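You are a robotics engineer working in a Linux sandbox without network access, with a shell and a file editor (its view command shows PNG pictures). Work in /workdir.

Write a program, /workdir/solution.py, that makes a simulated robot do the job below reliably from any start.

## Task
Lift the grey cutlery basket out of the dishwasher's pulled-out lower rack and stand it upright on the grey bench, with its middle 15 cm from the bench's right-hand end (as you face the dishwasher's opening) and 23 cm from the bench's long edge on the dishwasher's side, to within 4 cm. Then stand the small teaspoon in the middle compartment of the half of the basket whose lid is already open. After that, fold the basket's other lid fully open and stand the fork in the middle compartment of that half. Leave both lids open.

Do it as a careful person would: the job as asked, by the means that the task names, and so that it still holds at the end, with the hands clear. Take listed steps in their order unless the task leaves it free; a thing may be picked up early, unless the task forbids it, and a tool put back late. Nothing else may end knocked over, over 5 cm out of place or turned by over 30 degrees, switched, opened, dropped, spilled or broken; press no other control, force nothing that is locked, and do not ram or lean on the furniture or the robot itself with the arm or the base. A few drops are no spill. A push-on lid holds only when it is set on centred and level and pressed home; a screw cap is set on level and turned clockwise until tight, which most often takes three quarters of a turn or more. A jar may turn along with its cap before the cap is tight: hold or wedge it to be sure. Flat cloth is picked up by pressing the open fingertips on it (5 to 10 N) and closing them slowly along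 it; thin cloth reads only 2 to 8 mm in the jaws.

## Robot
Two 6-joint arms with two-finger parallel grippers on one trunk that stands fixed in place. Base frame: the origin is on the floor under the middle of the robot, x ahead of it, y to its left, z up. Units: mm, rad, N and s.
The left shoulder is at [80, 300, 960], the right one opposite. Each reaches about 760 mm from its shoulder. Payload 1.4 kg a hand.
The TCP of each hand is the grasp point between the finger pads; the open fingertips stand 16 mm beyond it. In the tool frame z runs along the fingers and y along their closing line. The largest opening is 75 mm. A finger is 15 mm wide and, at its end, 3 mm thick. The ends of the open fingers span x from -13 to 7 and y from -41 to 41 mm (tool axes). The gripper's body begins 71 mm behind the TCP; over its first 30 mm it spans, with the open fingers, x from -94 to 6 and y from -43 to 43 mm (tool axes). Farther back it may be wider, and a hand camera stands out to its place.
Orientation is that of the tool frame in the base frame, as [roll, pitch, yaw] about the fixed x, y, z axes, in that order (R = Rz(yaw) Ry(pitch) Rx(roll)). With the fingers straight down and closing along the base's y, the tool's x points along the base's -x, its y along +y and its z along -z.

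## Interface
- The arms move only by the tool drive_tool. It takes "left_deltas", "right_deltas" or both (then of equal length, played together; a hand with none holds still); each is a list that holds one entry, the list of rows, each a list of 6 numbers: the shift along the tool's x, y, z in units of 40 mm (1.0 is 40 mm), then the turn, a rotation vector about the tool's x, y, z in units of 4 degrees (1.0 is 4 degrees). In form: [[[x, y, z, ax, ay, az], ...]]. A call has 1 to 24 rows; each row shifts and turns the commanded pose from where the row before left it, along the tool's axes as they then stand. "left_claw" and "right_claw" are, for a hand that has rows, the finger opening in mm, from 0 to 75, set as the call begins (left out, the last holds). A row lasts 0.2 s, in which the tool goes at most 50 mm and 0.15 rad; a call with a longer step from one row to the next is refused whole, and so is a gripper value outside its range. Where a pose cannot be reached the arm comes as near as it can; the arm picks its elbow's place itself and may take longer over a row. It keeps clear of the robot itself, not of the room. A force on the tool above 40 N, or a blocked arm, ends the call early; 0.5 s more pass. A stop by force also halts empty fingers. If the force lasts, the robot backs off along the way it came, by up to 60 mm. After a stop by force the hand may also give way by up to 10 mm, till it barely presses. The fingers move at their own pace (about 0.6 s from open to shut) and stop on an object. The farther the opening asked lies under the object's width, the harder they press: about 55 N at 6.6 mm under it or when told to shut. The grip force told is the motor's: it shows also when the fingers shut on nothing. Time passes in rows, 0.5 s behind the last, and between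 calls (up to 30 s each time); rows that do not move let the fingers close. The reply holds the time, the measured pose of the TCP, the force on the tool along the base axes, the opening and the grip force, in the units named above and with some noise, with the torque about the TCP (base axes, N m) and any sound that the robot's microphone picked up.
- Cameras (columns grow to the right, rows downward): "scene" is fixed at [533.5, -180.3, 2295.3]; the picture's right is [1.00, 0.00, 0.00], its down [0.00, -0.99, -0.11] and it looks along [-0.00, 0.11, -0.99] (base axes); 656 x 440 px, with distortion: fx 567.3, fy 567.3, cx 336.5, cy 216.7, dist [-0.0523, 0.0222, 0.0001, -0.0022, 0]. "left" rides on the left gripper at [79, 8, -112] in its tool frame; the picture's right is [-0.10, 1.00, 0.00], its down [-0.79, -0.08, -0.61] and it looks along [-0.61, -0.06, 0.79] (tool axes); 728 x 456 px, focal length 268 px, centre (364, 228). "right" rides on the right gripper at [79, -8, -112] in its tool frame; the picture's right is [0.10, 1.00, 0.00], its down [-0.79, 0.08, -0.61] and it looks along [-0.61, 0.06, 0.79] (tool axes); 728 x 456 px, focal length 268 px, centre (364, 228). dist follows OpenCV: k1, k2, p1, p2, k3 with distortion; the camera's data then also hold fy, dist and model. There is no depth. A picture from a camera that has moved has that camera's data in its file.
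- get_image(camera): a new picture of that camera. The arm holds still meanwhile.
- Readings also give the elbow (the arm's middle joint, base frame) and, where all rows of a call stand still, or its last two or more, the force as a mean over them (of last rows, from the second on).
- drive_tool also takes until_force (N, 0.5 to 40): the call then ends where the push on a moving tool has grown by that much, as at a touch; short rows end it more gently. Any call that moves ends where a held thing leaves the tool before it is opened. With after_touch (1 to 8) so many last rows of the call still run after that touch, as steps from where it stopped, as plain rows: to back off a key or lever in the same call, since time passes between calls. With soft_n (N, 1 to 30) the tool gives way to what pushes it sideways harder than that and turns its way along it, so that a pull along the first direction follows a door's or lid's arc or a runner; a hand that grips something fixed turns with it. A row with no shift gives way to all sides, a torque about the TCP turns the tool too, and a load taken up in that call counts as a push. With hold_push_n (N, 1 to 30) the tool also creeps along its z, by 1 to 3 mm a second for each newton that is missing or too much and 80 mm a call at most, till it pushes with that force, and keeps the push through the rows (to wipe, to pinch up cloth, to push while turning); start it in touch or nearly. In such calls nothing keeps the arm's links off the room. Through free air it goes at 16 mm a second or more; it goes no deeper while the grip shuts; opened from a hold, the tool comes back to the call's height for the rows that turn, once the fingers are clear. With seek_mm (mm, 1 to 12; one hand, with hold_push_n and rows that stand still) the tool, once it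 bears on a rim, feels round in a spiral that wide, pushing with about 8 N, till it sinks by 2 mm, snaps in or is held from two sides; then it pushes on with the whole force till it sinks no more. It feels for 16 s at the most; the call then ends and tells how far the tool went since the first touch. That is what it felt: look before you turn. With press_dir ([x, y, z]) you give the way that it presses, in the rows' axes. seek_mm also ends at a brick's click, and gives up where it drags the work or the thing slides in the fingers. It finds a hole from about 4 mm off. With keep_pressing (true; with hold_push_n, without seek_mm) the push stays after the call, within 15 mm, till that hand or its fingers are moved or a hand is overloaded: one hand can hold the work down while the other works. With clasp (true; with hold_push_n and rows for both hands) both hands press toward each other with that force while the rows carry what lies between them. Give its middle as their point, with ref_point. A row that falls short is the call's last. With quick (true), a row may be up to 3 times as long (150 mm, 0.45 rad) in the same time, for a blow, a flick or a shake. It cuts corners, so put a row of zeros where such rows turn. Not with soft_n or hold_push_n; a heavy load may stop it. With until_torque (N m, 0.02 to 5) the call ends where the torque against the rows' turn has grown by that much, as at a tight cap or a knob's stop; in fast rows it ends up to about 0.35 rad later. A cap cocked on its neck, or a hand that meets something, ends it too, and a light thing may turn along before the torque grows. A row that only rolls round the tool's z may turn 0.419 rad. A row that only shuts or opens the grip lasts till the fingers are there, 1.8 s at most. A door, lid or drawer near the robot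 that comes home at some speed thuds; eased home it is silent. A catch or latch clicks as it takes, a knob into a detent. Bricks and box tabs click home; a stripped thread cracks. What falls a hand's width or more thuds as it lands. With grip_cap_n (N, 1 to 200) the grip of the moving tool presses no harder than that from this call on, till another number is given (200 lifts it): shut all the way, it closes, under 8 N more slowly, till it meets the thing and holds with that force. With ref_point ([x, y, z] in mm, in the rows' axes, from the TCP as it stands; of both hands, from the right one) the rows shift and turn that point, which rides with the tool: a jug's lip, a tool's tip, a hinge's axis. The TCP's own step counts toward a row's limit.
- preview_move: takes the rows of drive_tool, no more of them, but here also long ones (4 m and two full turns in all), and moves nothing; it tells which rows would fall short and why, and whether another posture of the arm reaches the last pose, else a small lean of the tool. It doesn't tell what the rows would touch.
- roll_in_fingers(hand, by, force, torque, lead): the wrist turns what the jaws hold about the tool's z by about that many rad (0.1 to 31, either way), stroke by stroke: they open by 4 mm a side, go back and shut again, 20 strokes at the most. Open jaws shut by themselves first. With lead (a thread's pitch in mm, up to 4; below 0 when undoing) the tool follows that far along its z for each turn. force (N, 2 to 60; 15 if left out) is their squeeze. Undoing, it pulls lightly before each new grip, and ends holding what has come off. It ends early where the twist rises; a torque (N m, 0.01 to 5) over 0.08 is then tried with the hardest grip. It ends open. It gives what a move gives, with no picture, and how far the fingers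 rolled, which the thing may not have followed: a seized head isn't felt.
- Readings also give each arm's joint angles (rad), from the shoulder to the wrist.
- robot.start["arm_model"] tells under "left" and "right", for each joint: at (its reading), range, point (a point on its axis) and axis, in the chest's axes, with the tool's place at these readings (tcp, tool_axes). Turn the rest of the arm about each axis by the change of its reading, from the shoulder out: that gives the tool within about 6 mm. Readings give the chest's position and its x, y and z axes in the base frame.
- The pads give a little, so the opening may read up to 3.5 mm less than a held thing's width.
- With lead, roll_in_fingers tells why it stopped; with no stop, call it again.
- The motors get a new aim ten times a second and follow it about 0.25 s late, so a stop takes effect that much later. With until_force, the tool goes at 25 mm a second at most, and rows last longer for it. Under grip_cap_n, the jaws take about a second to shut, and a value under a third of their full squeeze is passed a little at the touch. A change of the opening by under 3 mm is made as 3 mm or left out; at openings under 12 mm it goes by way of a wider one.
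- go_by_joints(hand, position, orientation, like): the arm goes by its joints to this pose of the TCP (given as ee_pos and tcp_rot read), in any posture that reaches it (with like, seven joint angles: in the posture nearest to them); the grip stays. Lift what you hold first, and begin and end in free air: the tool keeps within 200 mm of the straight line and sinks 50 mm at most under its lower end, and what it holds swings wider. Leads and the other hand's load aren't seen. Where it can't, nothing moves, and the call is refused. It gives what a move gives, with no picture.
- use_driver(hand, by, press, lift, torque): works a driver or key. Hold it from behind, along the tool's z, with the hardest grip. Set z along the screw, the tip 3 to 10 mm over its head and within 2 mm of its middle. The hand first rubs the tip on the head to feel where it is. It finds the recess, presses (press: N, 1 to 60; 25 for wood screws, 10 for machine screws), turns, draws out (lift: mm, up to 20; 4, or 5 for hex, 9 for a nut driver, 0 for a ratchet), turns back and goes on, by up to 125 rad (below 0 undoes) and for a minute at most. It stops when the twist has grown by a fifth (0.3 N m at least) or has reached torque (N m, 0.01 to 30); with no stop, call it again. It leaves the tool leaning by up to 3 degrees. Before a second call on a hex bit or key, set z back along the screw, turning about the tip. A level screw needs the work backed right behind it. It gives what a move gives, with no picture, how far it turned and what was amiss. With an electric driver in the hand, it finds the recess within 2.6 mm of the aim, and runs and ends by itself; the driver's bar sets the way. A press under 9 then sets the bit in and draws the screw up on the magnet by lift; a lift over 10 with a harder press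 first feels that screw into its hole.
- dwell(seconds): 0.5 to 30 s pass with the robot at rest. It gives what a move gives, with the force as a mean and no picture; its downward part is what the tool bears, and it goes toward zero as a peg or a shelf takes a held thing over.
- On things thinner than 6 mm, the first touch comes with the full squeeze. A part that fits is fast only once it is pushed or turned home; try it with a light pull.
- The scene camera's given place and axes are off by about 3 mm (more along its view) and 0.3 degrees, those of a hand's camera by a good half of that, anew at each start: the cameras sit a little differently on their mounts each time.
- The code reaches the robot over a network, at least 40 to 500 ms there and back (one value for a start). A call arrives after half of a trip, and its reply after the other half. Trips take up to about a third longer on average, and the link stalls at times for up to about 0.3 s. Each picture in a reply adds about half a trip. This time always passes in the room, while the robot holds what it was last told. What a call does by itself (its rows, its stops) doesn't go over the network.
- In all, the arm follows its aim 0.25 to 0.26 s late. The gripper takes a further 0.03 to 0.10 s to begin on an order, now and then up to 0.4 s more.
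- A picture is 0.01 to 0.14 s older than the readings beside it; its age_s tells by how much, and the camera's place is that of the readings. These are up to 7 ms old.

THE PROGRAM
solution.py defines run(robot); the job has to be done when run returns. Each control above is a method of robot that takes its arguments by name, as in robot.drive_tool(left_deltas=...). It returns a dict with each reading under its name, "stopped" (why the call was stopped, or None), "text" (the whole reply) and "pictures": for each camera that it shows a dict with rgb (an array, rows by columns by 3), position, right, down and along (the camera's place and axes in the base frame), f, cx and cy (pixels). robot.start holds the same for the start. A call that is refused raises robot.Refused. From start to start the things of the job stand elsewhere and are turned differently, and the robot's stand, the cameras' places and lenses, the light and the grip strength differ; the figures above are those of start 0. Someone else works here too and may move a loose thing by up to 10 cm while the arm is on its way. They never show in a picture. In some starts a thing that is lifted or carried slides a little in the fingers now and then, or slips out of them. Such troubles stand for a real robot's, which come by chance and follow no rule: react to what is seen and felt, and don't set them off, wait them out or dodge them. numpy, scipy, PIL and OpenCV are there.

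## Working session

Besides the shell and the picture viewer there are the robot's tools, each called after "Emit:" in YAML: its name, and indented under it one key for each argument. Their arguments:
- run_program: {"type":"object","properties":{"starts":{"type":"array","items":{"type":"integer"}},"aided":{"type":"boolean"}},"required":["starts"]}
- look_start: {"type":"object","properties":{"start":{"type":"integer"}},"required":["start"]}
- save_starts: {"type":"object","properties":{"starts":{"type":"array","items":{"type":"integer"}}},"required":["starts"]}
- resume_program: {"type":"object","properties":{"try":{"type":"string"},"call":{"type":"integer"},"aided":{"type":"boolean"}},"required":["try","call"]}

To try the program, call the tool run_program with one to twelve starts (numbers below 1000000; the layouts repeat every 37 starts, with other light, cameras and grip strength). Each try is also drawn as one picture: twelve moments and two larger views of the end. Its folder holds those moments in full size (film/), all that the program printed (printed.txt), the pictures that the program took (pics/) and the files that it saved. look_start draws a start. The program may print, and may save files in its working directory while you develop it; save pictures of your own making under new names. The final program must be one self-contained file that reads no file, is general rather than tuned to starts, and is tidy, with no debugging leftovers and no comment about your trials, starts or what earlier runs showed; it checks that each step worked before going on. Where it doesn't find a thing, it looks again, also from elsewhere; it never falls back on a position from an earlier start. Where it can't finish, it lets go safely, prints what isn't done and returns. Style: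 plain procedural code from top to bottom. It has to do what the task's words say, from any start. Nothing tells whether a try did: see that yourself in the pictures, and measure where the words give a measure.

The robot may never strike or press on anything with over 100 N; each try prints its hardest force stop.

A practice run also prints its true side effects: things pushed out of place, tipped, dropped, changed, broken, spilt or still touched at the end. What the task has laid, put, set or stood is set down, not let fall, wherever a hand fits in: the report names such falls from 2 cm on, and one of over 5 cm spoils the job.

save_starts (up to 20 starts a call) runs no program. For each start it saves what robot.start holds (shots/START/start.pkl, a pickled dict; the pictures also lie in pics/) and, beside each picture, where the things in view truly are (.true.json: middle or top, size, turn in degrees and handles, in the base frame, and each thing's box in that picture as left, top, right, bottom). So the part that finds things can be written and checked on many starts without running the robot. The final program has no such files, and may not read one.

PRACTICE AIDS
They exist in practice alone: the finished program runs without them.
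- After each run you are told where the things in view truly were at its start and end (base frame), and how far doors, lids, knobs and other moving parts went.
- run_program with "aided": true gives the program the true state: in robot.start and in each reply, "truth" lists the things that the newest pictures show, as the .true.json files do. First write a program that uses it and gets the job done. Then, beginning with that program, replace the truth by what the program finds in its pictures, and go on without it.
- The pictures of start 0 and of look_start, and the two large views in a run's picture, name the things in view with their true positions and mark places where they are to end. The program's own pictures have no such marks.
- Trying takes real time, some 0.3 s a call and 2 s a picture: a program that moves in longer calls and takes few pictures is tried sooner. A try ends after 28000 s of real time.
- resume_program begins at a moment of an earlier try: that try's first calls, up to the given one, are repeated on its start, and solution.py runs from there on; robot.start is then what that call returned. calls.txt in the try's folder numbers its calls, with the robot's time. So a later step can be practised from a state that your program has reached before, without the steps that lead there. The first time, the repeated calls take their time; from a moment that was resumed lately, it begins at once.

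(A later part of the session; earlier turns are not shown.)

Emit:
run_program:
  starts: [5,12,0]
  aided: true

```text
start 5: the program ran to its end; ended at 860 s after 465 calls; force stops 0; side effects: none; picture: runs/017_start5/film.png
truly, at the start (base frame, mm): cutlery basket middle [696.0, -286.0, 946.0], turned 165.0 degrees; loading bench top [1000.0, 35.0, 710.0], turned -180.0 degrees; teaspoon middle [509.0, 199.0, 717.0], turned 136.0 degrees; right basket lid middle [649.0, -274.0, 965.0], turned to -0.0 degrees (shut 0.0, open 86.0); fork middle [321.0, 310.0, 721.0], turned -20.0 degrees; steel dishwasher lower rack middle [710.0, -342.0, 880.0], slid to 525.0 (shut 0.0, open 525.0); left basket lid middle [710.0, -290.0, 1001.0], turned to 86.0 degrees (shut 0.0, open 86.0); steel dishwasher door middle [717.0, -316.0, 764.0], turned to 90.0 degrees (shut 0.0, open 90.0)
truly, at the end (base frame, mm): cutlery basket middle [334.0, -87.0, 819.0], turned -115.0 degrees; loading bench top [1000.0, 35.0, 710.0], turned -180.0 degrees; teaspoon middle [365.0, -59.0, 779.0], turned 99.0 degrees; basket middle left well top [351.0, -51.0, 713.0], turned -115.0 degrees; right basket lid middle [328.0, -100.0, 874.0], turned to 86.0 degrees (shut 0.0, open 86.0); fork middle [310.0, -148.0, 806.0], turned 81.0 degrees; basket middle right well top [318.0, -122.0, 713.0], turned -115.0 degrees; left basket lid middle [340.0, -73.0, 874.0], turned to 85.9 degrees (shut 0.0, open 86.0)
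truly, parts that move: right basket lid turns from 0 (shut) to 86 (open) degrees: -0 at the start, -0 to 86 on the way, 86 at the end; steel dishwasher lower rack slides from 0 (shut) to 525 (open) mm: 525 at the start, 525 to 525 on the way, 525 at the end; left basket lid turns from 0 (shut) to 86 (open) degrees: 86 at the start, 85.4 to 86 on the way, 85.9 at the end; steel dishwasher door turns from 0 (shut) to 90 (open) degrees: 90 at the start, 90 to 90 on the way, 90 at the end; steel dishwasher tablet cover slides from 0 (shut) to 66 (open) mm: 66 at the start, 66 to 66 on the way, 66 at the end; steel dishwasher cover release key slides from 0 (shut) to 2 (open) mm: -0 at the start, -0 to -0 on the way, -0 at the end
stand_piece', 'pick_up', 'glide', 'drive']
find fork [461.6 316.6 710. ] {'fork': array([457.6, 302.8])}
basket off by [ 1.9 12.4  0.1]
fork options 12r56/-72 12r56/-56 12r48/-72u 12r56/-72u 12r64/-72 12r74/-72 12r48/-56u 12r56/-56u 12r64/-56 12r74/-56 11r64/-56u [-232.7 -232.8   30.  -205.2 -232.6 -205.2   18.3 -205.2 -232.7 -205.2 -205.2]
fork seen [458.4 292.1 718.7] 55.70530981014689
fork tracked [459.3 292.7 716.8] 55.87913396978038 0.3785276623511901
398 touch r t 732.5 p [412.8 225.2 744.3] err [0.9 2.4 6.9] [ 0.6 -0.5  0. ] F [0.3, 0.3, 1.3] open 49.7
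Setback: the right hand does not hold the fork: it is 0.0 mm open
   at call 399 t 734.3 ['stand_piece', 'pick_up', 'take_hold', 'check_grip']
find fork [461.5 316.6 710. ] {'fork': array([458.5, 302.2])}
basket off by [ 1.7 12.4  0.1]
fork options 12r56/-72 12r56/-56 12r48/-72u 12r56/-72u 12r64/-72 12r74/-72 12r48/-56u 12r56/-56u 12r64/-56 12r74/-56 11r64/-56u [-234.4 -234.4   30.  -205.2 -234.3 -205.2   21.2 -205.2 -234.3 -205.2 -205.2]
fork seen [461.6 295.2 718.9] 55.8784129905167
fork tracked [459.4 292.4 715.9] 55.73662347662975 0.38836846936344344
423 touch r t 785.7 p [412.3 222.8 730.1] err [0.4 0.2 5.6] [-0.1  0.3 -0. ] F [-5.1, -7.4, 4.9] open 49.9
sits [-80.2  -0.1  15.3] [-84.4   0.   14.6] 10.3
in hand 0.0 [ 0. -0.  0.] [-0. -0. -0.] tip [ 0. -0.  0.]
basket seen [-0.3 -5.  -2.7] [   72.6   -83.3 22348.7]
in hand 0.0 [ 0. -0.  0.] [-0. -0.  0.] tip [ 0. -0.  0.]
basket seen [ 1.5 -1.2  7.2] [   81.5   -96.9 22351.8]
standing 12.7337646484375 [ 72.3   7.6 189.8]
basket seen [ 0.6 -0.8 -1.9] [   78.3  -110.3 22331. ]
439 foot [ 53.2   2.3 132.9] r t 817.0 p [ 311.3 -152.3 1026.7] err [ 0.1  0.5 -0.9] [ 0.1  0.1 -0.2] F [0.7, -0.6, 1.7] open 10.3
442 foot [53.8  3.2 99.6] r t 820.4 p [ 312.2 -153.2  993.4] err [ 1.  -0.5  0.8] [ 0.1  0.2 -0. ] F [-3.0, 1.7, -1.4] open 10.3
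443 foot [52.9  5.2 61.4] r t 822.1 p [ 314.  -153.1  955.3] err [ 2.8 -0.3  2.6] [ 0.   0.1 -0.4] F [-2.1, 0.7, 1.4] open 10.3
444 foot [52.5  5.4 26. ] r t 823.7 p [ 313.9 -152.9  919.8] err [ 2.7 -0.1  2.2] [ 0.   0.  -0.5] F [0.1, -1.5, 1.3] open 10.3
449 touch [47.7  4.2 11.4] r t 828.5 p [ 315.  -152.   904.8] err [3.8 0.8 7.1] [ 1.3  0.1 -0.3] F [-0.1, -0.8, 3.3] open 10.3
basket off by [ 1.6 12.3  0.1]
basket seen [ 5.5 -4.8 -3.6] [   61.1   -54.1 22490.9]
lids [84.2 85. ]
basket off by [ 1.6 12.3  0.1]
basket seen [ -1.5 -14.9  -2. ] [   64.9    52.6 22643.5]
lids [84.2 88. ]
basket off by [ 1.5 12.4  0.1]
Done.

start 12: the program ran to its end; ended at 628 s after 371 calls; force stops 0; side effects: none; picture: runs/017_start12/film.png
truly, at the start (base frame, mm): cutlery basket middle [746.0, -286.0, 946.0], turned 165.0 degrees; loading bench top [1050.0, 35.0, 710.0], turned -180.0 degrees; teaspoon middle [393.0, 112.0, 717.0], turned 73.0 degrees; right basket lid middle [699.0, -274.0, 965.0], turned to -0.0 degrees (shut 0.0, open 86.0); fork middle [332.0, 281.0, 721.0], turned -153.0 degrees; basket middle right well top [709.0, -276.0, 840.0], turned 165.0 degrees; steel dishwasher lower rack middle [760.0, -342.0, 880.0], slid to 525.0 (shut 0.0, open 525.0); left basket lid middle [760.0, -290.0, 1001.0], turned to 86.0 degrees (shut 0.0, open 86.0); steel dishwasher door middle [767.0, -316.0, 764.0], turned to 90.0 degrees (shut 0.0, open 90.0)
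truly, at the end (base frame, mm): cutlery basket middle [379.0, -75.0, 819.0], turned -107.0 degrees; loading bench top [1050.0, 35.0, 710.0], turned -180.0 degrees; teaspoon middle [392.0, -38.0, 779.0], turned 73.0 degrees; basket middle left well top [390.0, -38.0, 713.0], turned -107.0 degrees; right basket lid middle [375.0, -89.0, 874.0], turned to 85.9 degrees (shut 0.0, open 86.0); fork middle [343.0, -123.0, 802.0], turned 0.0 degrees; basket middle right well top [367.0, -113.0, 713.0], turned -107.0 degrees; left basket lid middle [383.0, -61.0, 874.0], turned to 86.0 degrees (shut 0.0, open 86.0)
truly, parts that move: right basket lid turns from 0 (shut) to 86 (open) degrees: -0 at the start, -0 to 86 on the way, 85.9 at the end; steel dishwasher lower rack slides from 0 (shut) to 525 (open) mm: 525 at the start, 525 to 525 on the way, 525 at the end; left basket lid turns from 0 (shut) to 86 (open) degrees: 86 at the start, 85.5 to 86 on the way, 86 at the end; steel dishwasher door turns from 0 (shut) to 90 (open) degrees: 90 at the start, 90 to 90 on the way, 90 at the end; steel dishwasher tablet cover slides from 0 (shut) to 66 (open) mm: 66 at the start, 66 to 66 on the way, 66 at the end; steel dishwasher cover release key slides from 0 (shut) to 2 (open) mm: -0 at the start, -0 to -0 on the way, -0 at the end
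6, -1.2, 4.2] open 49.7
sits [-62.5  -3.5  18.6] [-62.    0.   18.9] 9.8
in hand 0.68 [ 2.9  1.5 -2.5] [-0.6  1.4  0.9] tip [ 3.4  3.3 -4.9]
basket seen [-9.8 -4.  -7.6] [   71.     -8.2 22471.2]
in hand 0.35 [-0.2 -0.2 -3.6] [-1.7  2.  -0.1] tip [ 0.5  0.2 -7. ]
basket seen None [  16.1   -4.6 2862.9]
standing 12.34526252746582 [ 60.5 -17.9 169.2]
basket seen None [   22.     -8.5 14536.8]
Setback: the left hand does not see the basket where it was
   at call 286 t 481.9 ['stand_piece', 'put_in_basket', 'confirm_basket']
find fork [297.7 276.1 710. ] {'fork': array([296.4, 266.5])}
basket off by [-5.2 30.2  0.1]
fork options 13l74/-56 13r64/-72 13r64/-56 13r48/-72u 13r56/-72 13r56/-72u 13r74/-72 13r48/-56u 13r56/-56 13r56/-56u 13r74/-56 12r64/-56u 12l56/-72 11l56/-56 [  30.  -205.2 -205.2 -205.2 -205.2 -205.2 -205.2 -205.2 -205.2 -205.2 -205.2 -205.2   30.    30. ]
fork seen [295.1 265.7 702.8] -151.4017962069943
fork tracked [295.8 274.3 700.8] -151.09213767935395 0.38580986946927
326 touch l t 558.1 p [346.7 301.3 720.1] err [ 0.9 -0.5  7.2] [-0.3  0.4 -0.2] F [-3.4, -1.6, 5.8] open 49.7
sits [-58.1  -2.4  19.2] [-57.    0.   18.1] 9.4
in hand 0.68 [ 1.3  0.6 -0.1] [-0.3 -0.1  0.4] tip [1.2 1.4 0.1]
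basket seen [ -8.8 -16.    5.8] [   71.6   -43.4 22478.3]
in hand 0.44 [-0.7 -0.3  1.5] [-1.  -2.3 -0.5] tip [-1.6 -0.6  5.4]
basket seen None [   71.6   -43.4 22478.3]
standing 8.36227798461914 [ 51.7 -30.7 165.3]
basket seen [ 3.8 -2.  -4.5] [   48.      3.6 15739.7]
344 foot [ 55.3  -7.5 137.9] l t 586.3 p [ 331.1 -130.4 1002. ] err [0.6 0.4 0.3] [ 0.3 -0.  -0.1] F [1.5, -1.1, -1.9] open 9.4
346 foot [ 57.4  -6.9 101.9] l t 588.4 p [ 330.4 -130.9  965.8] err [-0.1 -0.1 -0.9] [-0.4 -0.3  0. ] F [-1.3, -0.1, 1.9] open 9.4
347 foot [56.2 -6.9 62.6] l t 590.0 p [ 331.2 -131.1  926.6] err [ 0.7 -0.2 -0.1] [ 0.1 -0.2 -0. ] F [-0.9, -0.6, 2.6] open 9.4
348 foot [54.9 -7.4 27.6] l t 591.4 p [ 330.9 -129.6  891.6] err [ 0.4  1.2 -0.1] [-0.1 -0.3  0.3] F [-1.7, -0.6, 1.1] open 9.4
356 touch [55.6 -5.4  3.8] l t 597.5 p [ 331.3 -129.3  867.4] err [0.8 1.5 7.8] [-0.7 -0.8  0.6] F [-2.2, 3.7, 4.8] open 9.4
Setback: the left arm was stopped: out of reach
   at call 360 t 601.1 ['stand_piece', 'put_in_basket', 'glide', 'drive']
basket off by [-5.  30.3  0.1]
basket seen [-1.4 -1.7 -0.8] [   55.8  -119.5 22387.3]
lids [87.2 85.8]
basket off by [-5.1 30.3  0.1]
basket seen [-11.   -3.   -8.9] [   75.8     4.5 22460.2]
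lids [87.2 88.8]
basket off by [-5.2 30.2  0.1]
Done.

start 0: the program ran to its end; ended at 798 s after 430 calls; force stops 0; side effects: fork is still touched; picture: runs/017_start0/film.png
truly, at the start (base frame, mm): cutlery basket middle [696.0, -236.0, 946.0], turned 165.0 degrees; loading bench top [1000.0, 85.0, 710.0], turned -180.0 degrees; teaspoon middle [428.0, 250.0, 717.0], turned -57.0 degrees; right basket lid middle [649.0, -224.0, 965.0], turned to -0.0 degrees (shut 0.0, open 86.0); fork middle [223.0, 226.0, 721.0], turned 66.0 degrees; basket middle right well top [659.0, -226.0, 840.0], turned 165.0 degrees; steel dishwasher lower rack middle [710.0, -292.0, 880.0], slid to 525.0 (shut 0.0, open 525.0); left basket lid middle [710.0, -240.0, 1001.0], turned to 86.0 degrees (shut 0.0, open 86.0); steel dishwasher door middle [717.0, -266.0, 764.0], turned to 90.0 degrees (shut 0.0, open 90.0)
truly, at the end (base frame, mm): cutlery basket middle [333.0, -39.0, 819.0], turned -104.0 degrees; loading bench top [1000.0, 85.0, 710.0], turned -180.0 degrees; teaspoon middle [357.0, -2.0, 777.0], turned 110.0 degrees; basket middle left well top [342.0, -1.0, 713.0], turned -104.0 degrees; right basket lid middle [329.0, -53.0, 874.0], turned to 86.0 degrees (shut 0.0, open 86.0); fork middle [331.0, -92.0, 943.0], turned 87.0 degrees; basket middle right well top [323.0, -77.0, 713.0], turned -104.0 degrees; left basket lid middle [336.0, -25.0, 874.0], turned to 86.0 degrees (shut 0.0, open 86.0)
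truly, parts that move: right basket lid turns from 0 (shut) to 86 (open) degrees: -0 at the start, -0 to 86 on the way, 86 at the end; steel dishwasher lower rack slides from 0 (shut) to 525 (open) mm: 525 at the start, 525 to 525 on the way, 525 at the end; left basket lid turns from 0 (shut) to 86 (open) degrees: 86 at the start, 83.1 to 86 on the way, 86 at the end; steel dishwasher door turns from 0 (shut) to 90 (open) degrees: 90 at the start, 90 to 90 on the way, 90 at the end; steel dishwasher tablet cover slides from 0 (shut) to 66 (open) mm: 66 at the start, 66 to 66 on the way, 66 at the end; steel dishwasher cover release key slides from 0 (shut) to 2 (open) mm: -0 at the start, -0 to -0 on the way, -0 at the end
 [   68.     86.4 22634.5]
in hand 0.45 [-1.7  0.1 -6.7] [-2.   4.2  0.1] tip [ -0.4   0.9 -13.9]
basket seen None [ 29.9  -2.  281.6]
standing 9.88897705078125 [ 57.9 -11.7 187.3]
basket seen None [   28.7    -5.6 12497.2]
Setback: the left hand does not see the basket where it was
   at call 365 t 687.5 ['stand_piece', 'put_in_basket', 'confirm_basket']
find fork [339.9 338.8 710. ] {'fork': array([337.8, 322.3])}
basket off by [-1.1 14.7  0.1]
fork options 13r64/-56 13r56/-72 13r56/-56 12r74/-56 12r64/-72 11r74/-72 11r64/-56u 11r56/-56u 11r48/-56u 11r56/-72u 10r48/-72u 10l56/-72 [-205.2 -205.2 -205.2 -205.2 -205.2 -205.2 -205.2 -205.2 -205.2 -205.2 -205.2   30. ]
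fork seen [338.4 322.4 710.6] -99.41582805410044
fork tracked [340.2 322.5 710.2] -99.66995743992179 0.3838558414032525
410 touch l t 767.8 p [355.2 400.5 728. ] err [1.9 1.1 9. ] [ 0.2 -0.2 -0.2] F [-3.7, -2.1, 5.5] open 49.9
sits [-79.3   1.5  17.7] [-78.    0.   18.9] 10.4
in hand 0.68 [ 4.1 -0.3  1.4] [-0.3 -1.1 -0.4] tip [ 3.7 -0.8  3.2]
basket seen [ 1.  -2.   2.1] [   63.8    74.2 22614.2]
in hand 0.39 [ 0.1 -0.1 -8. ] [-4.   5.8  0.3] tip [  1.7   1.5 -18. ]
basket seen None [ 40.1  -3.2 320.9]
standing 9.825836181640625 [ 61.5   7.9 187.4]
basket seen None [ 11.5  -0.4 342.5]
Setback: the left hand does not see the basket where it was
   at call 430 t 796.8 ['stand_piece', 'put_in_basket', 'confirm_basket']
Traceback (most recent call last):
  File "solution.py", line 1587, in run
    try: _run(_Spy(robot))
         ~~~~^^^^^^^^^^^^^
  File "solution.py", line 1555, in run
    while steps and attempt(*steps[0][1:]):
                    ~~~~~~~^^^^^^^^^^^^^^^
  File "solution.py", line 1536, in attempt
    _note(trouble)  #D
    ~~~~~^^^^^^^^^
  File "solution.py", line 1584, in _note
    if not isinstance(trouble, (Setback, WORLD['robot'].Refused)) or _SEEN.count(_SEEN[-1]) >= 5: raise trouble
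                                                                                                  ^^^^^^^^^^^^^
  File "solution.py", line 1532, in attempt
    step(*args)
    ~~~~^^^^^^^
  File "solution.py", line 1486, in stand_piece
    put_in_basket(hand)
    ~~~~~~~~~~~~~^^^^^^
  File "solution.py", line 1451, in put_in_basket
    confirm_basket(look(hand))
    ~~~~~~~~~~~~~~^^^^^^^^^^^^
  File "solution.py", line 1021, in confirm_basket
    raise Setback('the %s hand does not see the basket where it was' % cam['name'])
<run_path>.Setback: the left hand does not see the basket where it was
```

```bash
cd /workdir; for s in 5 12 0; do echo == $s; grep -v -E '^[0-9]+ foot|held miss|^stand|^carry' runs/017_start$s/printed.txt | cut -c1-170 | sed 's/ options .*\[/ options [/' | head -130; done
```

```text
== 5
find teaspoon [508.7 211.  710. ] {'teaspoon': array([506.3, 193.9]), 'fork': array([319.7, 305.8])}
basket off by [ 365.2 -189.6  127.4]
basket seen [  0.8 -12.3   0.1] [   63.2   -87.2 22386.5]
24 lifted r t 57.9 p [ 694.3 -290.1 1218. ] err [  4.3   1.  -32.8] [-0.   5.2 -0. ] F [-7.8, 0.0, -5.8] open 13.4
42 touch r t 83.7 p [341.6 -74.1 931.6] err [ 1.8 -1.3  4. ] [ 0.6 -0.5 -0.1] F [-1.7, -0.2, 4.9] open 13.2
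43 righted r t 85.8 p [335.2 -91.3 928.7] err [5.  2.1 8.4] [ 1.  -0.9  0.3] F [0.2, 1.6, 6.6] open 13.4
45 let go r t 88.5 p [335.1 -90.8 926.2] err [-0.1  0.5 -2.5] [-0.3  0.6  0.3] F [-0.4, -0.2, -3.1] open 36.2
basket off by [ 1.4 11.3  0.2]
basket off by [ 1.1 11.4  0.1]
basket seen [ -4.3 -16.6  -0.1] [   51.2   -13.1 22605.1]
lids [ 2.5 87.2]
basket off by [ 1.  11.5  0.1]
teaspoon options [-205.2 -205.2]
relay teaspoon 34.200016021728516 left [481.6 219.9 710. ] -100.1 [-0.4  0.  -0.9]
teaspoon seen [503.6 191.8 708.5] 136.57850517139184
teaspoon tracked [504.2 190.7 707.9] 136.54806167917548 0.45118554955838613
71 touch l t 133.1 p [520.5 177.2 725. ] err [ 3.  -0.9  7.1] [-0.1 -0.5 -0.1] F [-2.4, 1.2, 4.5] open 49.9
sits [-21.8  -0.9  17.2] [-18.3   0.   16.1] 6.2
Setback: the left arm was stopped: stopped in row 6 (left hand): the held thing left the tool; the commanded pose is now the measured one
   at call 73 t 137.2 ['stand_piece', 'pick_up', 'glide', 'drive']
find teaspoon [508.2 205.6 710. ] {'teaspoon': array([504.4, 190.8]), 'fork': array([319. , 305.6])}
basket off by [ 1.2 11.6  0.1]
teaspoon options [-205.2 -205.2]
relay teaspoon 29.433752059936523 left [481.6 219.9 710. ] -100.1 [-0.4  0.  -0.9]
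teaspoon seen [502.5 188.9 707.5] 137.03635913948554
teaspoon tracked [504.9 188.5 705.2] 136.3742048460233 0.4533206791970455
95 touch l t 182.0 p [519.6 175.9 725. ] err [1.5 0.  5.7] [ 0.1  0.  -0.4] F [-4.8, 1.7, 4.3] open 49.9
sits [-21.1  -2.5  19.8] [-18.3   0.   16.1] 6.2
in hand 0.63 [ 1.5  1.8 -1.7] [-1.3  2.2  1.4] tip [ 1.8  3.7 -4.5]
basket off by [ 1.2 11.4  0.1]
teaspoon options [30. 30.]
teaspoon seen [473.7 218.6 707.8] -100.82096396677619
teaspoon tracked [475.3 218.6 708. ] -100.67101127767151 0.3705878217809314
135 touch l t 238.8 p [488.1 273.3 723.5] err [2.7 1.1 6.6] [0.1 0.  0.3] F [-3.6, -1.7, 3.9] open 49.9
sits [-56.3   3.   15.5] [-54.5   0.   18.9] 7.9
Setback: the left arm was stopped: stopped in row 6 (left hand): the held thing left the tool; the commanded pose is now the measured one
   at call 137 t 242.8 ['stand_piece', 'pick_up', 'glide', 'drive']
find teaspoon [476.5 235.6 710. ] {'teaspoon': array([474. , 220.7])}
basket off by [ 1.1 11.4  0.1]
teaspoon options [30. 30.]
teaspoon seen [473.4 220.2 707.5] -98.80123168619775
teaspoon tracked [473.4 222.3 708.2] -98.77078449971968 0.347243581069665
164 touch l t 293.6 p [480.2 276.4 723.1] err [-1.5  0.3  6. ] [-0.1  0.1 -0. ] F [-5.1, -1.8, 4.1] open 49.9
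sits [-54.8  -2.8  14.7] [-54.5   0.   18.9] 7.7
Setback: the left arm was stopped: stopped in row 7 (left hand): the held thing left the tool; the commanded pose is now the measured one
   at call 166 t 297.2 ['stand_piece', 'pick_up', 'glide', 'drive']
find teaspoon [472.9 249.1 710. ] {'teaspoon': array([470.2, 232.5]), 'fork': array([319.6, 305.9])}
basket off by [ 1.8 11.2  0.2]
teaspoon options [25.7 25.1]
teaspoon seen [469.  231.2 705.1] -94.12332209796459
teaspoon tracked [469.7 234.2 706.8] -94.33231272609561 0.2545203945861799
191 touch l t 346.3 p [473.1 288.6 722.8] err [-0.8  0.1  7.2] [-0.4  0.3 -0. ] F [-5.0, -0.9, 5.6] open 49.7
sits [-54.1  -2.   16. ] [-54.5   0.   18.9] 7.7
in hand 0.56 [2.  1.9 0.5] [-0.5 -0.5  0.2] tip [1.9 2.1 1.2]
basket seen [ -5.  -11.9   1.2] [   69.1    -4.1 22532.7]
in hand 0.21 [-5.9  0.3  0.2] [-1.  -0.5 -0.1] tip [-6.   0.4  0.8]
basket seen [ 0.3 -3.5  1.7] [   70.1    -0.7 22487.2]
basket seen [2.9 2.5 0.8] [   56.9     5.7 22404.3]
224 touch [-47.8   5.7  -2.6] l t 388.9 p [351.9 -48.2 837.7] err [ 2.  -4.8  7.7] [-1.2 -0.7  0. ] F [-0.8, 2.3, 4.4] open 7.7
basket off by [ 1.3 11.4  0.1]
basket seen [ 0.1 -7.3 -0.2] [   76.4   -86.3 22506.5]
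lids [ 2.5 88. ]
lid plan 31.197946912811027 right [-54.9  -6.  -14.1]
242 swept r t 422.6 p [ 320.7 -117.3  911.4] err [ 2.1 -2.7 -3.3] [-0.5  0.1  0. ] F [-4.1, -2.7, 4.3] open 0.0
basket off by [ 1.9 12.4  0.1]
basket seen [-0.9 -5.9 -0.5] [   55.5   -93.7 22526.2]
lids [84.2 85. ]
basket off by [ 2.4 12.1  0.1]
fork options [-205.2 -205.2 -205.2 -205.2 -205.2 -205.2
relay fork 42.92762756347656 left [401.7 260.1 710. ] 39.90000000000001 [-0.1  0.  -1. ]
fork seen [317.2 304.3 708.1] -19.825679224532944
fork tracked [315.1 306.4 708.6] -19.908300285939074 0.37155669161743826
262 touch l t 464.5 p [289.1 315.9 723.7] err [ 1.1 -0.3  7.9] [-0.1 -0.3  0.1] F [-2.2, -1.2, 11.1] open 50.4
sits [-27.1   1.3  15.1] [-28.7   0.   17.2] 8.2
in hand 0.74 [ 0.7 -1.3 -0.5] [0.8 0.9 0.7] tip [ 1.  -0.5 -2.1]
basket off by [ 1.8 12.3  0.1]
fork options [-157.4 -160.1   30.    30.  -154.8 -154.3
fork seen [398.4 262.3 718.6] 39.589400538866094
fork tracked [393.2 260.3 717.6] 39.481452043183545 0.38458474254686775
297 touch r t 515.0 p [328.5 205.9 732.2] err [ 0.4 -0.8  6.1] [-0.1 -0.3 -0.1] F [-5.2, -10.5, 6.5] open 49.4
Setback: the right hand does not hold the fork: it is 0.0 mm open
   at call 298 t 516.7 ['stand_piece', 'pick_up', 'take_hold', 'check_grip']
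find fork [434.8 300.6 710. ] {'fork': array([426.1, 283.1])}
basket off by [ 2.  12.4  0.1]
fork options [-193.4 -194.7   30.    30.  -191.6 -191.1
fork seen [424.9 280.  721.2] 48.02265932967023
fork tracked [422.  272.8 718.9] 48.17631620120682 0.37419039943408133
321 touch r t 568.7 p [366.5 210.4 746.3] err [0.8 0.5 6.8] [ 0.3 -0.4  0. ] F [-2.2, -3.0, 3.4] open 49.4
Setback: the right hand does not hold the fork: it is 0.0 mm open
   at call 322 t 570.6 ['stand_piece', 'pick_up', 'take_hold', 'check_grip']
find fork [434.7 300.5 710. ] {'fork': array([431.8, 286.2])}
basket off by [ 1.9 12.3  0.1]
fork options [-197.3 -198.5   30.    30.  -195.7 -195.1
fork seen [430.2 279.9 720. ] 47.81426857674769
fork tracked [427.7 277.2 718.6] 48.100842644115836 0.3806427806179427
347 touch r t 624.3 p [381.7 227.5 746. ] err [-0.3  1.1  6.8] [ 0.1 -0.3 -0.1] F [-2.2, -3.4, 2.6] open 49.9
Setback: the right hand does not hold the fork: it is 0.0 mm open
   at call 348 t 626.0 ['stand_piece', 'pick_up', 'take_hold', 'check_grip']
find fork [434.7 300.6 710. ] {'fork': array([431.4, 286.4])}
basket off by [ 1.8 12.4  0.1]
fork options [-196.8 -198.    30.    30.  -195.2 -194.6
fork seen [430.5 281.7 719.9] 48.17458586561288
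fork tracked [430.8 277.7 716.8] 48.08458178871517 0.41152179674057165
371 touch r t 676.1 p [374.5 214.5 730.8] err [ 0.2 -0.4  5.4] [ 0.2  0.2 -0.3] F [-4.7, -7.7, 4.9] open 49.9
sits [-80.9   0.4  15.2] [-84.4   0.   14.6] 10.1
Setback: the right arm was stopped: stopped in row 4 (right hand): the held thing left the tool; the commanded pose is now the measured one
   at call 373 t 679.8 ['stand_piece', 'pick_up', 'glide', 'drive']
find fork [461.6 316.6 710. ] {'fork': array([457.6, 302.8])}
basket off by [ 1.9 12.4  0.1]
fork options [-232.7 -232.8   30.  -205.2 -232.6 -205.2
fork seen [458.4 292.1 718.7] 55.70530981014689
fork tracked [459.3 292.7 716.8] 55.87913396978038 0.3785276623511901
398 touch r t 732.5 p [412.8 225.2 744.3] err [0.9 2.4 6.9] [ 0.6 -0.5  0. ] F [0.3, 0.3, 1.3] open 49.7
Setback: the right hand does not hold the fork: it is 0.0 mm open
   at call 399 t 734.3 ['stand_piece', 'pick_up', 'take_hold', 'check_grip']
find fork [461.5 316.6 710. ] {'fork': array([458.5, 302.2])}
basket off by [ 1.7 12.4  0.1]
fork options [-234.4 -234.4   30.  -205.2 -234.3 -205.2
fork seen [461.6 295.2 718.9] 55.8784129905167
fork tracked [459.4 292.4 715.9] 55.73662347662975 0.38836846936344344
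423 touch r t 785.7 p [412.3 222.8 730.1] err [0.4 0.2 5.6] [-0.1  0.3 -0. ] F [-5.1, -7.4, 4.9] open 49.9
sits [-80.2  -0.1  15.3] [-84.4   0.   14.6] 10.3
in hand 0.0 [ 0. -0.  0.] [-0. -0. -0.] tip [ 0. -0.  0.]
basket seen [-0.3 -5.  -2.7] [   72.6   -83.3 22348.7]
in hand 0.0 [ 0. -0.  0.] [-0. -0.  0.] tip [ 0. -0.  0.]
basket seen [ 1.5 -1.2  7.2] [   81.5   -96.9 22351.8]
basket seen [ 0.6 -0.8 -1.9] [   78.3  -110.3 22331. ]
449 touch [47.7  4.2 11.4] r t 828.5 p [ 315.  -152.   904.8] err [3.8 0.8 7.1] [ 1.3  0.1 -0.3] F [-0.1, -0.8, 3.3] open 10.3
basket off by [ 1.6 12.3  0.1]
basket seen [ 5.5 -4.8 -3.6] [   61.1   -54.1 22490.9]
== 12
find teaspoon [393.8 114.2 710. ] {'teaspoon': array([388.3, 105.8])}
find fork [330.3 280.2 710. ] {'fork': array([327. , 274.8])}
basket off by [ 361.3 -180.6  127.1]
basket seen [ 3.2 -1.2  3.9] [   68.3   -93.3 22381.2]
24 lifted r t 61.4 p [ 749.8 -283.4 1215.8] err [  6.2  -0.1 -38.5] [-0.8  5.8  0.5] F [-8.2, 0.3, -5.8] open 13.3
43 touch r t 84.8 p [379.1 -85.5 927.4] err [ 2.1 -1.6  4.3] [ 0.6 -0.1  0.8] F [-2.5, -0.1, 5.9] open 13.3
44 righted r t 85.9 p [377.3 -93.9 925.6] err [3.2 0.9 6.5] [ 0.9 -0.4  0.7] F [1.0, 2.0, 5.6] open 13.6
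46 let go r t 88.3 p [377.5 -93.9 923.6] err [ 0.2 -0.  -2.1] [-0.1  0.   0.2] F [-2.4, 1.1, -0.4] open 36.4
basket off by [-3.2 17.   0.1]
basket off by [-3.2 17.1  0.1]
basket seen [-4.4 -0.5 -3.8] [   57.9   -58.3 21570.9]
lids [ 1.8 91. ]
basket off by [-3.2 17.   0.1]
teaspoon options [-44.2 -43.9]
relay teaspoon 39.03801345825195 left [495.2 246.9 710. ] -99.9 [-0.4  0.  -0.9]
teaspoon seen [387.4 102.6 709.5] 71.9023129444342
teaspoon tracked [385.3 105.7 707.6] 72.84485888016086 0.37442498094713245
70 touch l t 128.3 p [379.7  83.5 720.5] err [1.3 0.4 8.1] [-1.   0.7  0.5] F [-4.2, 1.4, 6.1] open 49.7
sits [-23.5  -4.5  12.9] [-23.7   0.   18.8] 6.3
in hand 0.0 [0. 0. 0.] [-0. -0. -0.] tip [-0. -0.  0.]
basket off by [-3.3 17.1  0.1]
teaspoon options [30. 30.]
teaspoon seen [500.3 258.3 698.7] -97.75534621519151
teaspoon tracked [493.4 258.7 697.8] -97.94256845737239 0.3405338592124149
106 touch l t 176.8 p [504.6 314.5 732.3] err [3.7 1.9 5.7] [ 0.3 -1.   0. ] F [-10.0, -3.7, 3.3] open 50.0
Setback: the left hand does not hold the teaspoon: it is 0.0 mm open
   at call 107 t 178.3 ['stand_piece', 'pick_up', 'take_hold', 'check_grip']
find teaspoon [506.6 256.6 710. ] {'teaspoon': array([501. , 246.8]), 'fork': array([327.2, 273.3])}
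basket off by [-3.  17.   0.1]
teaspoon options [30. 30.]
teaspoon seen [500.7 257.7 698.1] -97.23298524877737
teaspoon tracked [493.7 260.5 696.8] -97.60368466516846 0.3040477909614441
130 touch l t 224.6 p [501.7 314.8 716.7] err [0.7 0.4 7. ] [ 0.  -0.2  0. ] F [-6.3, -2.0, 4.5] open 50.0
sits [-55.2   0.1  19.6] [-54.5   0.   18.9] 7.7
in hand 0.64 [ 2.7  0.3 -1.5] [-0.9  2.1 -0. ] tip [ 2.9  0.3 -4.1]
basket seen [-4.5  2.6  3.9] [   75.4   -70.8 22246.6]
in hand 0.57 [ 2.3 -0.1 -3.3] [-1.2  3.5  0.3] tip [ 2.7  0.4 -7.6]
basket seen [ -3.2 -18.2   3. ] [   71.1     5.4 22594.5]
basket seen [-2.   0.2 -1.7] [   61.    -10.8 22511.3]
161 touch [-48.5   0.5  -6. ] l t 264.4 p [385.6 -49.7 840.6] err [-1.1 -2.1  6.4] [-0.5 -0.6 -0.2] F [-0.1, 0.1, 2.6] open 7.7
basket off by [-3.3 16.9  0.1]
basket seen [-0.5 -2.6 -0.1] [   63.2  -110.7 22452.3]
lids [ 0.2 85. ]
lid plan 29.96578282286607 right [-55.4   9.3  -9.9]
177 swept r t 294.6 p [ 370.7 -118.2  912. ] err [ 1.8  0.4 -0.4] [ 0.2 -0.1 -0.4] F [-1.7, -1.4, 3.3] open 0.0
basket off by [-2.3 20.6  0.1]
basket seen [-0.5 -2.2  0.2] [   54.    -85.  22411.1]
lids [88.8 85. ]
basket off by [-2.3 20.6  0.1]
fork options [-205.2 -205.2 -205.2 -
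fork seen [321.9 276.2 707.1] -153.5523608088398
fork tracked [318.6 282.8 707.6] -153.564143853118 0.3416241193460755
207 touch l t 337.5 p [376.4 310.5 718.4] err [ 2.3  0.2 10. ] [ 0.3 -0.5 -0. ] F [-4.4, -0.8, 4.1] open 50.0
sits [-63.7  -0.5  10.7] [-62.    0.   18.9] 9.4
in hand 0.69 [ 1.7  0.6 -2.5] [-1.3  0.9  0.4] tip [ 2.1  1.8 -4.1]
basket seen [-8.6 -5.5 -7.7] [   62.3   -48.9 22497.6]
in hand 0.35 [-0.6  0.1 -1. ] [-0.1  0.5 -0.3] tip [-0.4 -0.4 -1.9]
basket seen [  8.5 -17.6   9.2] [  37.     3.8 9995.1]
basket seen None [   30.3    -3.7 10903.8]
Setback: the left hand does not see the basket where it was
   at call 223 t 368.4 ['stand_piece', 'put_in_basket', 'confirm_basket']
find fork [329.1 283.4 710. ] {'fork': array([325.5, 279.7])}
basket off by [-2.4 20.7  0.1]
fork options [-205.2 -205.2 -205.2 -
fork seen [320.8 279.8 700.1] -154.1485237739492
fork tracked [319.7 286.  699.2] -153.82457235114867 0.3284253856751973
267 touch l t 449.2 p [375.6 314.2 718.1] err [0.3 0.8 6.1] [0.3 0.1 0.1] F [-4.6, -1.2, 4.2] open 49.7
sits [-62.5  -3.5  18.6] [-62.    0.   18.9] 9.8
in hand 0.68 [ 2.9  1.5 -2.5] [-0.6  1.4  0.9] tip [ 3.4  3.3 -4.9]
basket seen [-9.8 -4.  -7.6] [   71.     -8.2 22471.2]
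in hand 0.35 [-0.2 -0.2 -3.6] [-1.7  2.  -0.1] tip [ 0.5  0.2 -7. ]
basket seen None [  16.1   -4.6 2862.9]
basket seen None [   22.     -8.5 14536.8]
Setback: the left hand does not see the basket where it was
   at call 286 t 481.9 ['stand_piece', 'put_in_basket', 'confirm_basket']
find fork [297.7 276.1 710. ] {'fork': array([296.4, 266.5])}
basket off by [-5.2 30.2  0.1]
fork options [  30.  -205
fork seen [295.1 265.7 702.8] -151.4017962069943
fork tracked [295.8 274.3 700.8] -151.09213767935395 0.38580986946927
326 touch l t 558.1 p [346.7 301.3 720.1] err [ 0.9 -0.5  7.2] [-0.3  0.4 -0.2] F [-3.4, -1.6, 5.8] open 49.7
sits [-58.1  -2.4  19.2] [-57.    0.   18.1] 9.4
in hand 0.68 [ 1.3  0.6 -0.1] [-0.3 -0.1  0.4] tip [1.2 1.4 0.1]
basket seen [ -8.8 -16.    5.8] [   71.6   -43.4 22478.3]
in hand 0.44 [-0.7 -0.3  1.5] [-1.  -2.3 -0.5] tip [-1.6 -0.6  5.4]
basket seen None [   71.6   -43.4 22478.3]
basket seen [ 3.8 -2.  -4.5] [   48.      3.6 15739.7]
356 touch [55.6 -5.4  3.8] l t 597.5 p [ 331.3 -129.3  867.4] err [0.8 1.5 7.8] [-0.7 -0.8  0.6] F [-2.2, 3.7, 4.8] open 9.4
Setback: the left arm was stopped: out of reach
   at call 360 t 601.1 ['stand_piece', 'put_in_basket', 'glide', 'drive']
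basket off by [-5.  30.3  0.1]
basket seen [-1.4 -1.7 -0.8] [   55.8  -119.5 22387.3]
lids [87.2 85.8]
basket off by [-5.1 30.3  0.1]
basket seen [-11.   -3.   -8.9] [   75.8     4.5 22460.2]
lids [87.2 88.8]
basket off by [-5.2 30.2  0.1]
Done.
== 0
find teaspoon [427.4 248.5 710. ] {'teaspoon': array([430.4, 244.9])}
find fork [222.7 224.4 710. ] {'fork': array([219.7, 223.3])}
basket off by [ 364.3 -184.5  127. ]
basket seen [ 0.2 -1.8  2.8] [   65.7   -96.9 22307.2]
24 lifted r t 65.5 p [ 694.9 -236.5 1218.8] err [  4.2   1.4 -34.3] [-1.   5.2  0.3] F [-10.5, -1.2, -8.8] open 13.5
42 touch r t 94.5 p [334.4 -15.7 930.1] err [1.1 0.8 1.8] [ 0.  -1.  -0.2] F [-1.9, -1.4, 4.2] open 13.5
43 righted r t 96.5 p [330.3 -35.9 927.9] err [2.9 2.5 6.9] [ 0.8 -1.5  0.2] F [2.0, 0.6, 5.1] open 13.5
45 let go r t 99.3 p [329.7 -35.2 926. ] err [-0.6  0.7 -1.9] [-0.2  0.4  0.1] F [-1.2, 0.5, 0.1] open 36.4
basket off by [-1.  14.1  0.1]
basket off by [-0.9 14.1  0.1]
basket seen [-0.3 -1.5  1.4] [   51.6    43.9 22516.3]
lids [ 1.8 89.5]
basket off by [-0.9 14.2  0.1]
teaspoon options [30.  20.5]
teaspoon seen [429.2 247.8 713.7] -55.59645095630356
teaspoon tracked [428.1 247.8 714.8] -55.24407426804011 0.24535892970266177
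73 touch l t 147.8 p [397.4 291.2 727.9] err [ 0.3 -1.3  8.3] [-1.  -0.9 -0.3] F [-5.8, 1.6, 7.9] open 49.9
sits [-51.7   1.7  12.9] [-54.5   0.   18.9] 7.8
in hand 0.49 [ 0.5 -1.4  1.5] [ 0.6 -1.4 -1.3] tip [ 0.3 -3.1  3.2]
basket seen [-0.4 -0.2  2.1] [   69.7    12.8 22484.5]
in hand 0.44 [ 1.7  0.1 -5.9] [-3.   5.7  0.3] tip [  2.2   0.7 -12.9]
basket seen [-0.5 -2.   0.1] [   67.8     5.6 22502.5]
basket seen [1.9 3.4 2.7] [   56.7    -2.6 22349.4]
102 touch [-50.1   4.3  -3.9] l t 190.0 p [347.8  12.4 839.8] err [ 3.2 -2.4  5.3] [-0.7 -0.7  0. ] F [0.6, 0.8, 3.8] open 7.8
basket off by [-0.9 14.3  0.1]
basket seen [-1.3 -1.  -2.4] [   78.6  -100.9 22386.8]
lids [ 1.  83.5]
lid plan 38.92184543836611 right [-52.7   3.5 -21.4]
119 swept r t 223.6 p [322.  -69.  915.8] err [ 1.3 -0.1  1.2] [-0.  -0.1 -0. ] F [-2.1, -1.9, 0.5] open 0.0
basket off by [-1.1 14.8  0.1]
basket seen [-0.7  0.2 -1.9] [   58.8   -96.1 22496.7]
lids [85.  83.5]
basket off by [-1.  14.7  0.1]
fork options [-207.1 -206.5 -207.9 -207.2 -20
relay fork 14.395263671875 left [322.4 297.1 710. ] -99.9 [-0.6  0.  -0.8]
fork seen [219.6 222.3 708.2] 66.07550267112958
fork tracked [219.7 221.1 706.9] 66.1395016699341 0.48599750184026236
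146 touch l t 271.0 p [214.6 201.4 727.9] err [ 3.6 -0.1  8.1] [-0.5  0.2  0.4] F [1.0, 4.0, 12.2] open 49.9
sits [-20.7  -2.5  20.7] [-21.5   0.   18.9] 14.6
in hand 0.64 [ 3.6 -1.   0.2] [ 0.8  0.3 -0.6] tip [ 3.7 -2.3 -0.4]
basket off by [-1.  14.7  0.1]
fork options [-205.2 -205.2 -205.2 -205.2 -20
fork seen [323.  295.4 710. ] -99.41152494314939
fork tracked [324.2 296.6 709.8] -99.40269760914121 0.3240041434025769
178 touch l t 325.9 p [337.2 374.4 728.1] err [0.3 0.9 5.4] [ 0.  -0.2 -0.1] F [-2.6, -1.8, 4.6] open 49.9
sits [-79.1  -0.7  18.1] [-78.    0.   18.9] 10.4
in hand 0.68 [ 4.8  0.7 -0.7] [0.2 0.8 0.3] tip [ 5.1  1.1 -2.1]
basket seen [1.3 1.2 4.7] [   66.2   -41.3 22469.5]
in hand 0.42 [-2.3  0.7 -6.5] [0.2 5.3 0.5] tip [ -0.8   1.4 -15.5]
basket seen None [ 32.   -6.7 341.4]
basket seen None [   25.2    -0.8 11947.9]
Setback: the left hand does not see the basket where it was
   at call 194 t 352.4 ['stand_piece', 'put_in_basket', 'confirm_basket']
find fork [322.6 318.1 710. ] {'fork': array([319.9, 301. ])}
basket off by [-1.1 14.7  0.1]
fork options [-205.2 -205.2 -205.2 -205.2 -20
fork seen [320.2 300.4 709. ] -99.56268467778087
fork tracked [321.3 301.8 709.1] -99.697063480652 0.365309822315422
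233 touch l t 430.1 p [333.1 378.7 727.7] err [-1.3 -0.   5.8] [-0.5  0.3  0.1] F [-3.7, -1.8, 6.7] open 49.9
sits [-77.6  -1.1  18.8] [-78.    0.   18.9] 10.4
in hand 0.69 [1.9 1.  0.8] [ 0.  -0.4  0.6] tip [1.7 2.  1.6]
basket seen [ 0.3 -0.1  0.1] [   66.5    35.7 22627.9]
in hand 0.45 [ 0.7  0.1 -2.2] [-0.8  1.7 -0. ] tip [ 1.3  0.3 -5.2]
basket seen None [ 29.3  -4.6 294.8]
basket seen None [ 11.9  -1.9 344.8]
Setback: the left hand does not see the basket where it was
   at call 251 t 461.1 ['stand_piece', 'put_in_basket', 'confirm_basket']
find fork [ 350.9 -135.4  710. ] {}
find fork [330.7 319.  710. ] {'fork': array([328.8, 310.8])}
basket off by [-1.  14.7  0.1]
fork options [-205.2 -205.2 -205.2 -205.2 -20
fork seen [329.3 310.9 709.2] -98.45872703097037
fork tracked [330.1 310.9 709.4] -98.82275074879016 0.3590131032358636
295 touch l t 553.5 p [343.  389.1 727.9] err [0.9 1.2 5.7] [-0.2  0.2  0.1] F [-1.0, 0.0, 4.1] open 49.9
sits [-79.4   1.1  18.6] [-78.    0.   18.9] 10.4
in hand 0.67 [ 3.9 -0.4  0.7] [ 0.  -0.4 -0.4] tip [ 3.8 -1.2  1.5]
basket seen [ 0.8 -2.5  3.8] [   68.8   -18.  22583.8]
in hand 0.43 [ 0.5  0.5 -1.6] [0.6 0.8 0.1] tip [ 0.7  0.4 -2.9]
basket seen None [ 25.1  -3.6 302.9]
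basket seen None [   18.5    -0.2 10948.3]
Setback: the left hand does not see the basket where it was
   at call 310 t 582.0 ['stand_piece', 'put_in_basket', 'confirm_basket']
find fork [333.3 328.2 710. ] {'fork': array([330.9, 312.1])}
basket off by [-1.  14.7  0.1]
fork options [-205.2 -205.2 -205.2 -205.2 -20
fork seen [331.9 312.3 709.7] -98.65347347215247
fork tracked [332.7 312.2 710.4] -98.903420366427 0.3690134369455119
350 touch l t 665.1 p [345.9 390.1 727.6] err [1.1 0.9 8.3] [-0.3  0.3  0.2] F [-3.4, -0.4, 5.5] open 50.2
sits [-78.7   1.4  17.2] [-78.    0.   18.9] 10.4
in hand 0.64 [ 2.9 -0.6  0.6] [ 1.3 -0.5 -0.6] tip [ 2.7 -2.1  1.5]
basket seen [ 0.6 -1.5  2.1] [   68.     86.4 22634.5]
in hand 0.45 [-1.7  0.1 -6.7] [-2.   4.2  0.1] tip [ -0.4   0.9 -13.9]
basket seen None [ 29.9  -2.  281.6]
basket seen None [   28.7    -5.6 12497.2]
Setback: the left hand does not see the basket where it was
   at call 365 t 687.5 ['stand_piece', 'put_in_basket', 'confirm_basket']
find fork [339.9 338.8 710. ] {'fork': array([337.8, 322.3])}
basket off by [-1.1 14.7  0.1]
fork options [-205.2 -205.2 -205.2 -205.2 -20
fork seen [338.4 322.4 710.6] -99.41582805410044
fork tracked [340.2 322.5 710.2] -99.66995743992179 0.3838558414032525
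410 touch l t 767.8 p [355.2 400.5 728. ] err [1.9 1.1 9. ] [ 0.2 -0.2 -0.2] F [-3.7, -2.1, 5.5] open 49.9
sits [-79.3   1.5  17.7] [-78.    0.   18.9] 10.4
in hand 0.68 [ 4.1 -0.3  1.4] [-0.3 -1.1 -0.4] tip [ 3.7 -0.8  3.2]
basket seen [ 1.  -2.   2.1] [   63.8    74.2 22614.2]
in hand 0.39 [ 0.1 -0.1 -8. ] [-4.   5.8  0.3] tip [  1.7   1.5 -18. ]
basket seen None [ 40.1  -3.2 320.9]
basket seen None [ 11.5  -0.4 342.5]
Setback: the left hand does not see the basket where it was
   at call 430 t 796.8 ['stand_piece', 'put_in_basket', 'confirm_basket']
Traceback (most recent call last):
  File "solution.py", line 1587, in run
    try: _run(_Spy(robot))
         ~~~~^^^^^^^^^^^^^
  File "solution.py", line 1555, in run
    while steps and attempt(*steps[0][1:]):
                    ~~~~~~~^^^^^^^^^^^^^^^
  File "solution.py", line 1536, in attempt
    _note(trouble)  #D
    ~~~~~^^^^^^^^^
  File "solution.py", line 1584, in _note
    if not isinstance(trouble, (Setback, WORLD['robot'].Refused)) or _SEEN.count(_SEEN[-1]) >= 5: raise trouble
                                                                                                  ^^^^^^^^^^^^^
  File "solution.py", line 1532, in attempt
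    step(*args)
    ~~~~^^^^^^^
  File "solution.py", line 1486, in stand_piece
    put_in_basket(hand)
    ~~~~~~~~~~~~~^^^^^^
  File "solution.py", line 1451, in put_in_basket
```

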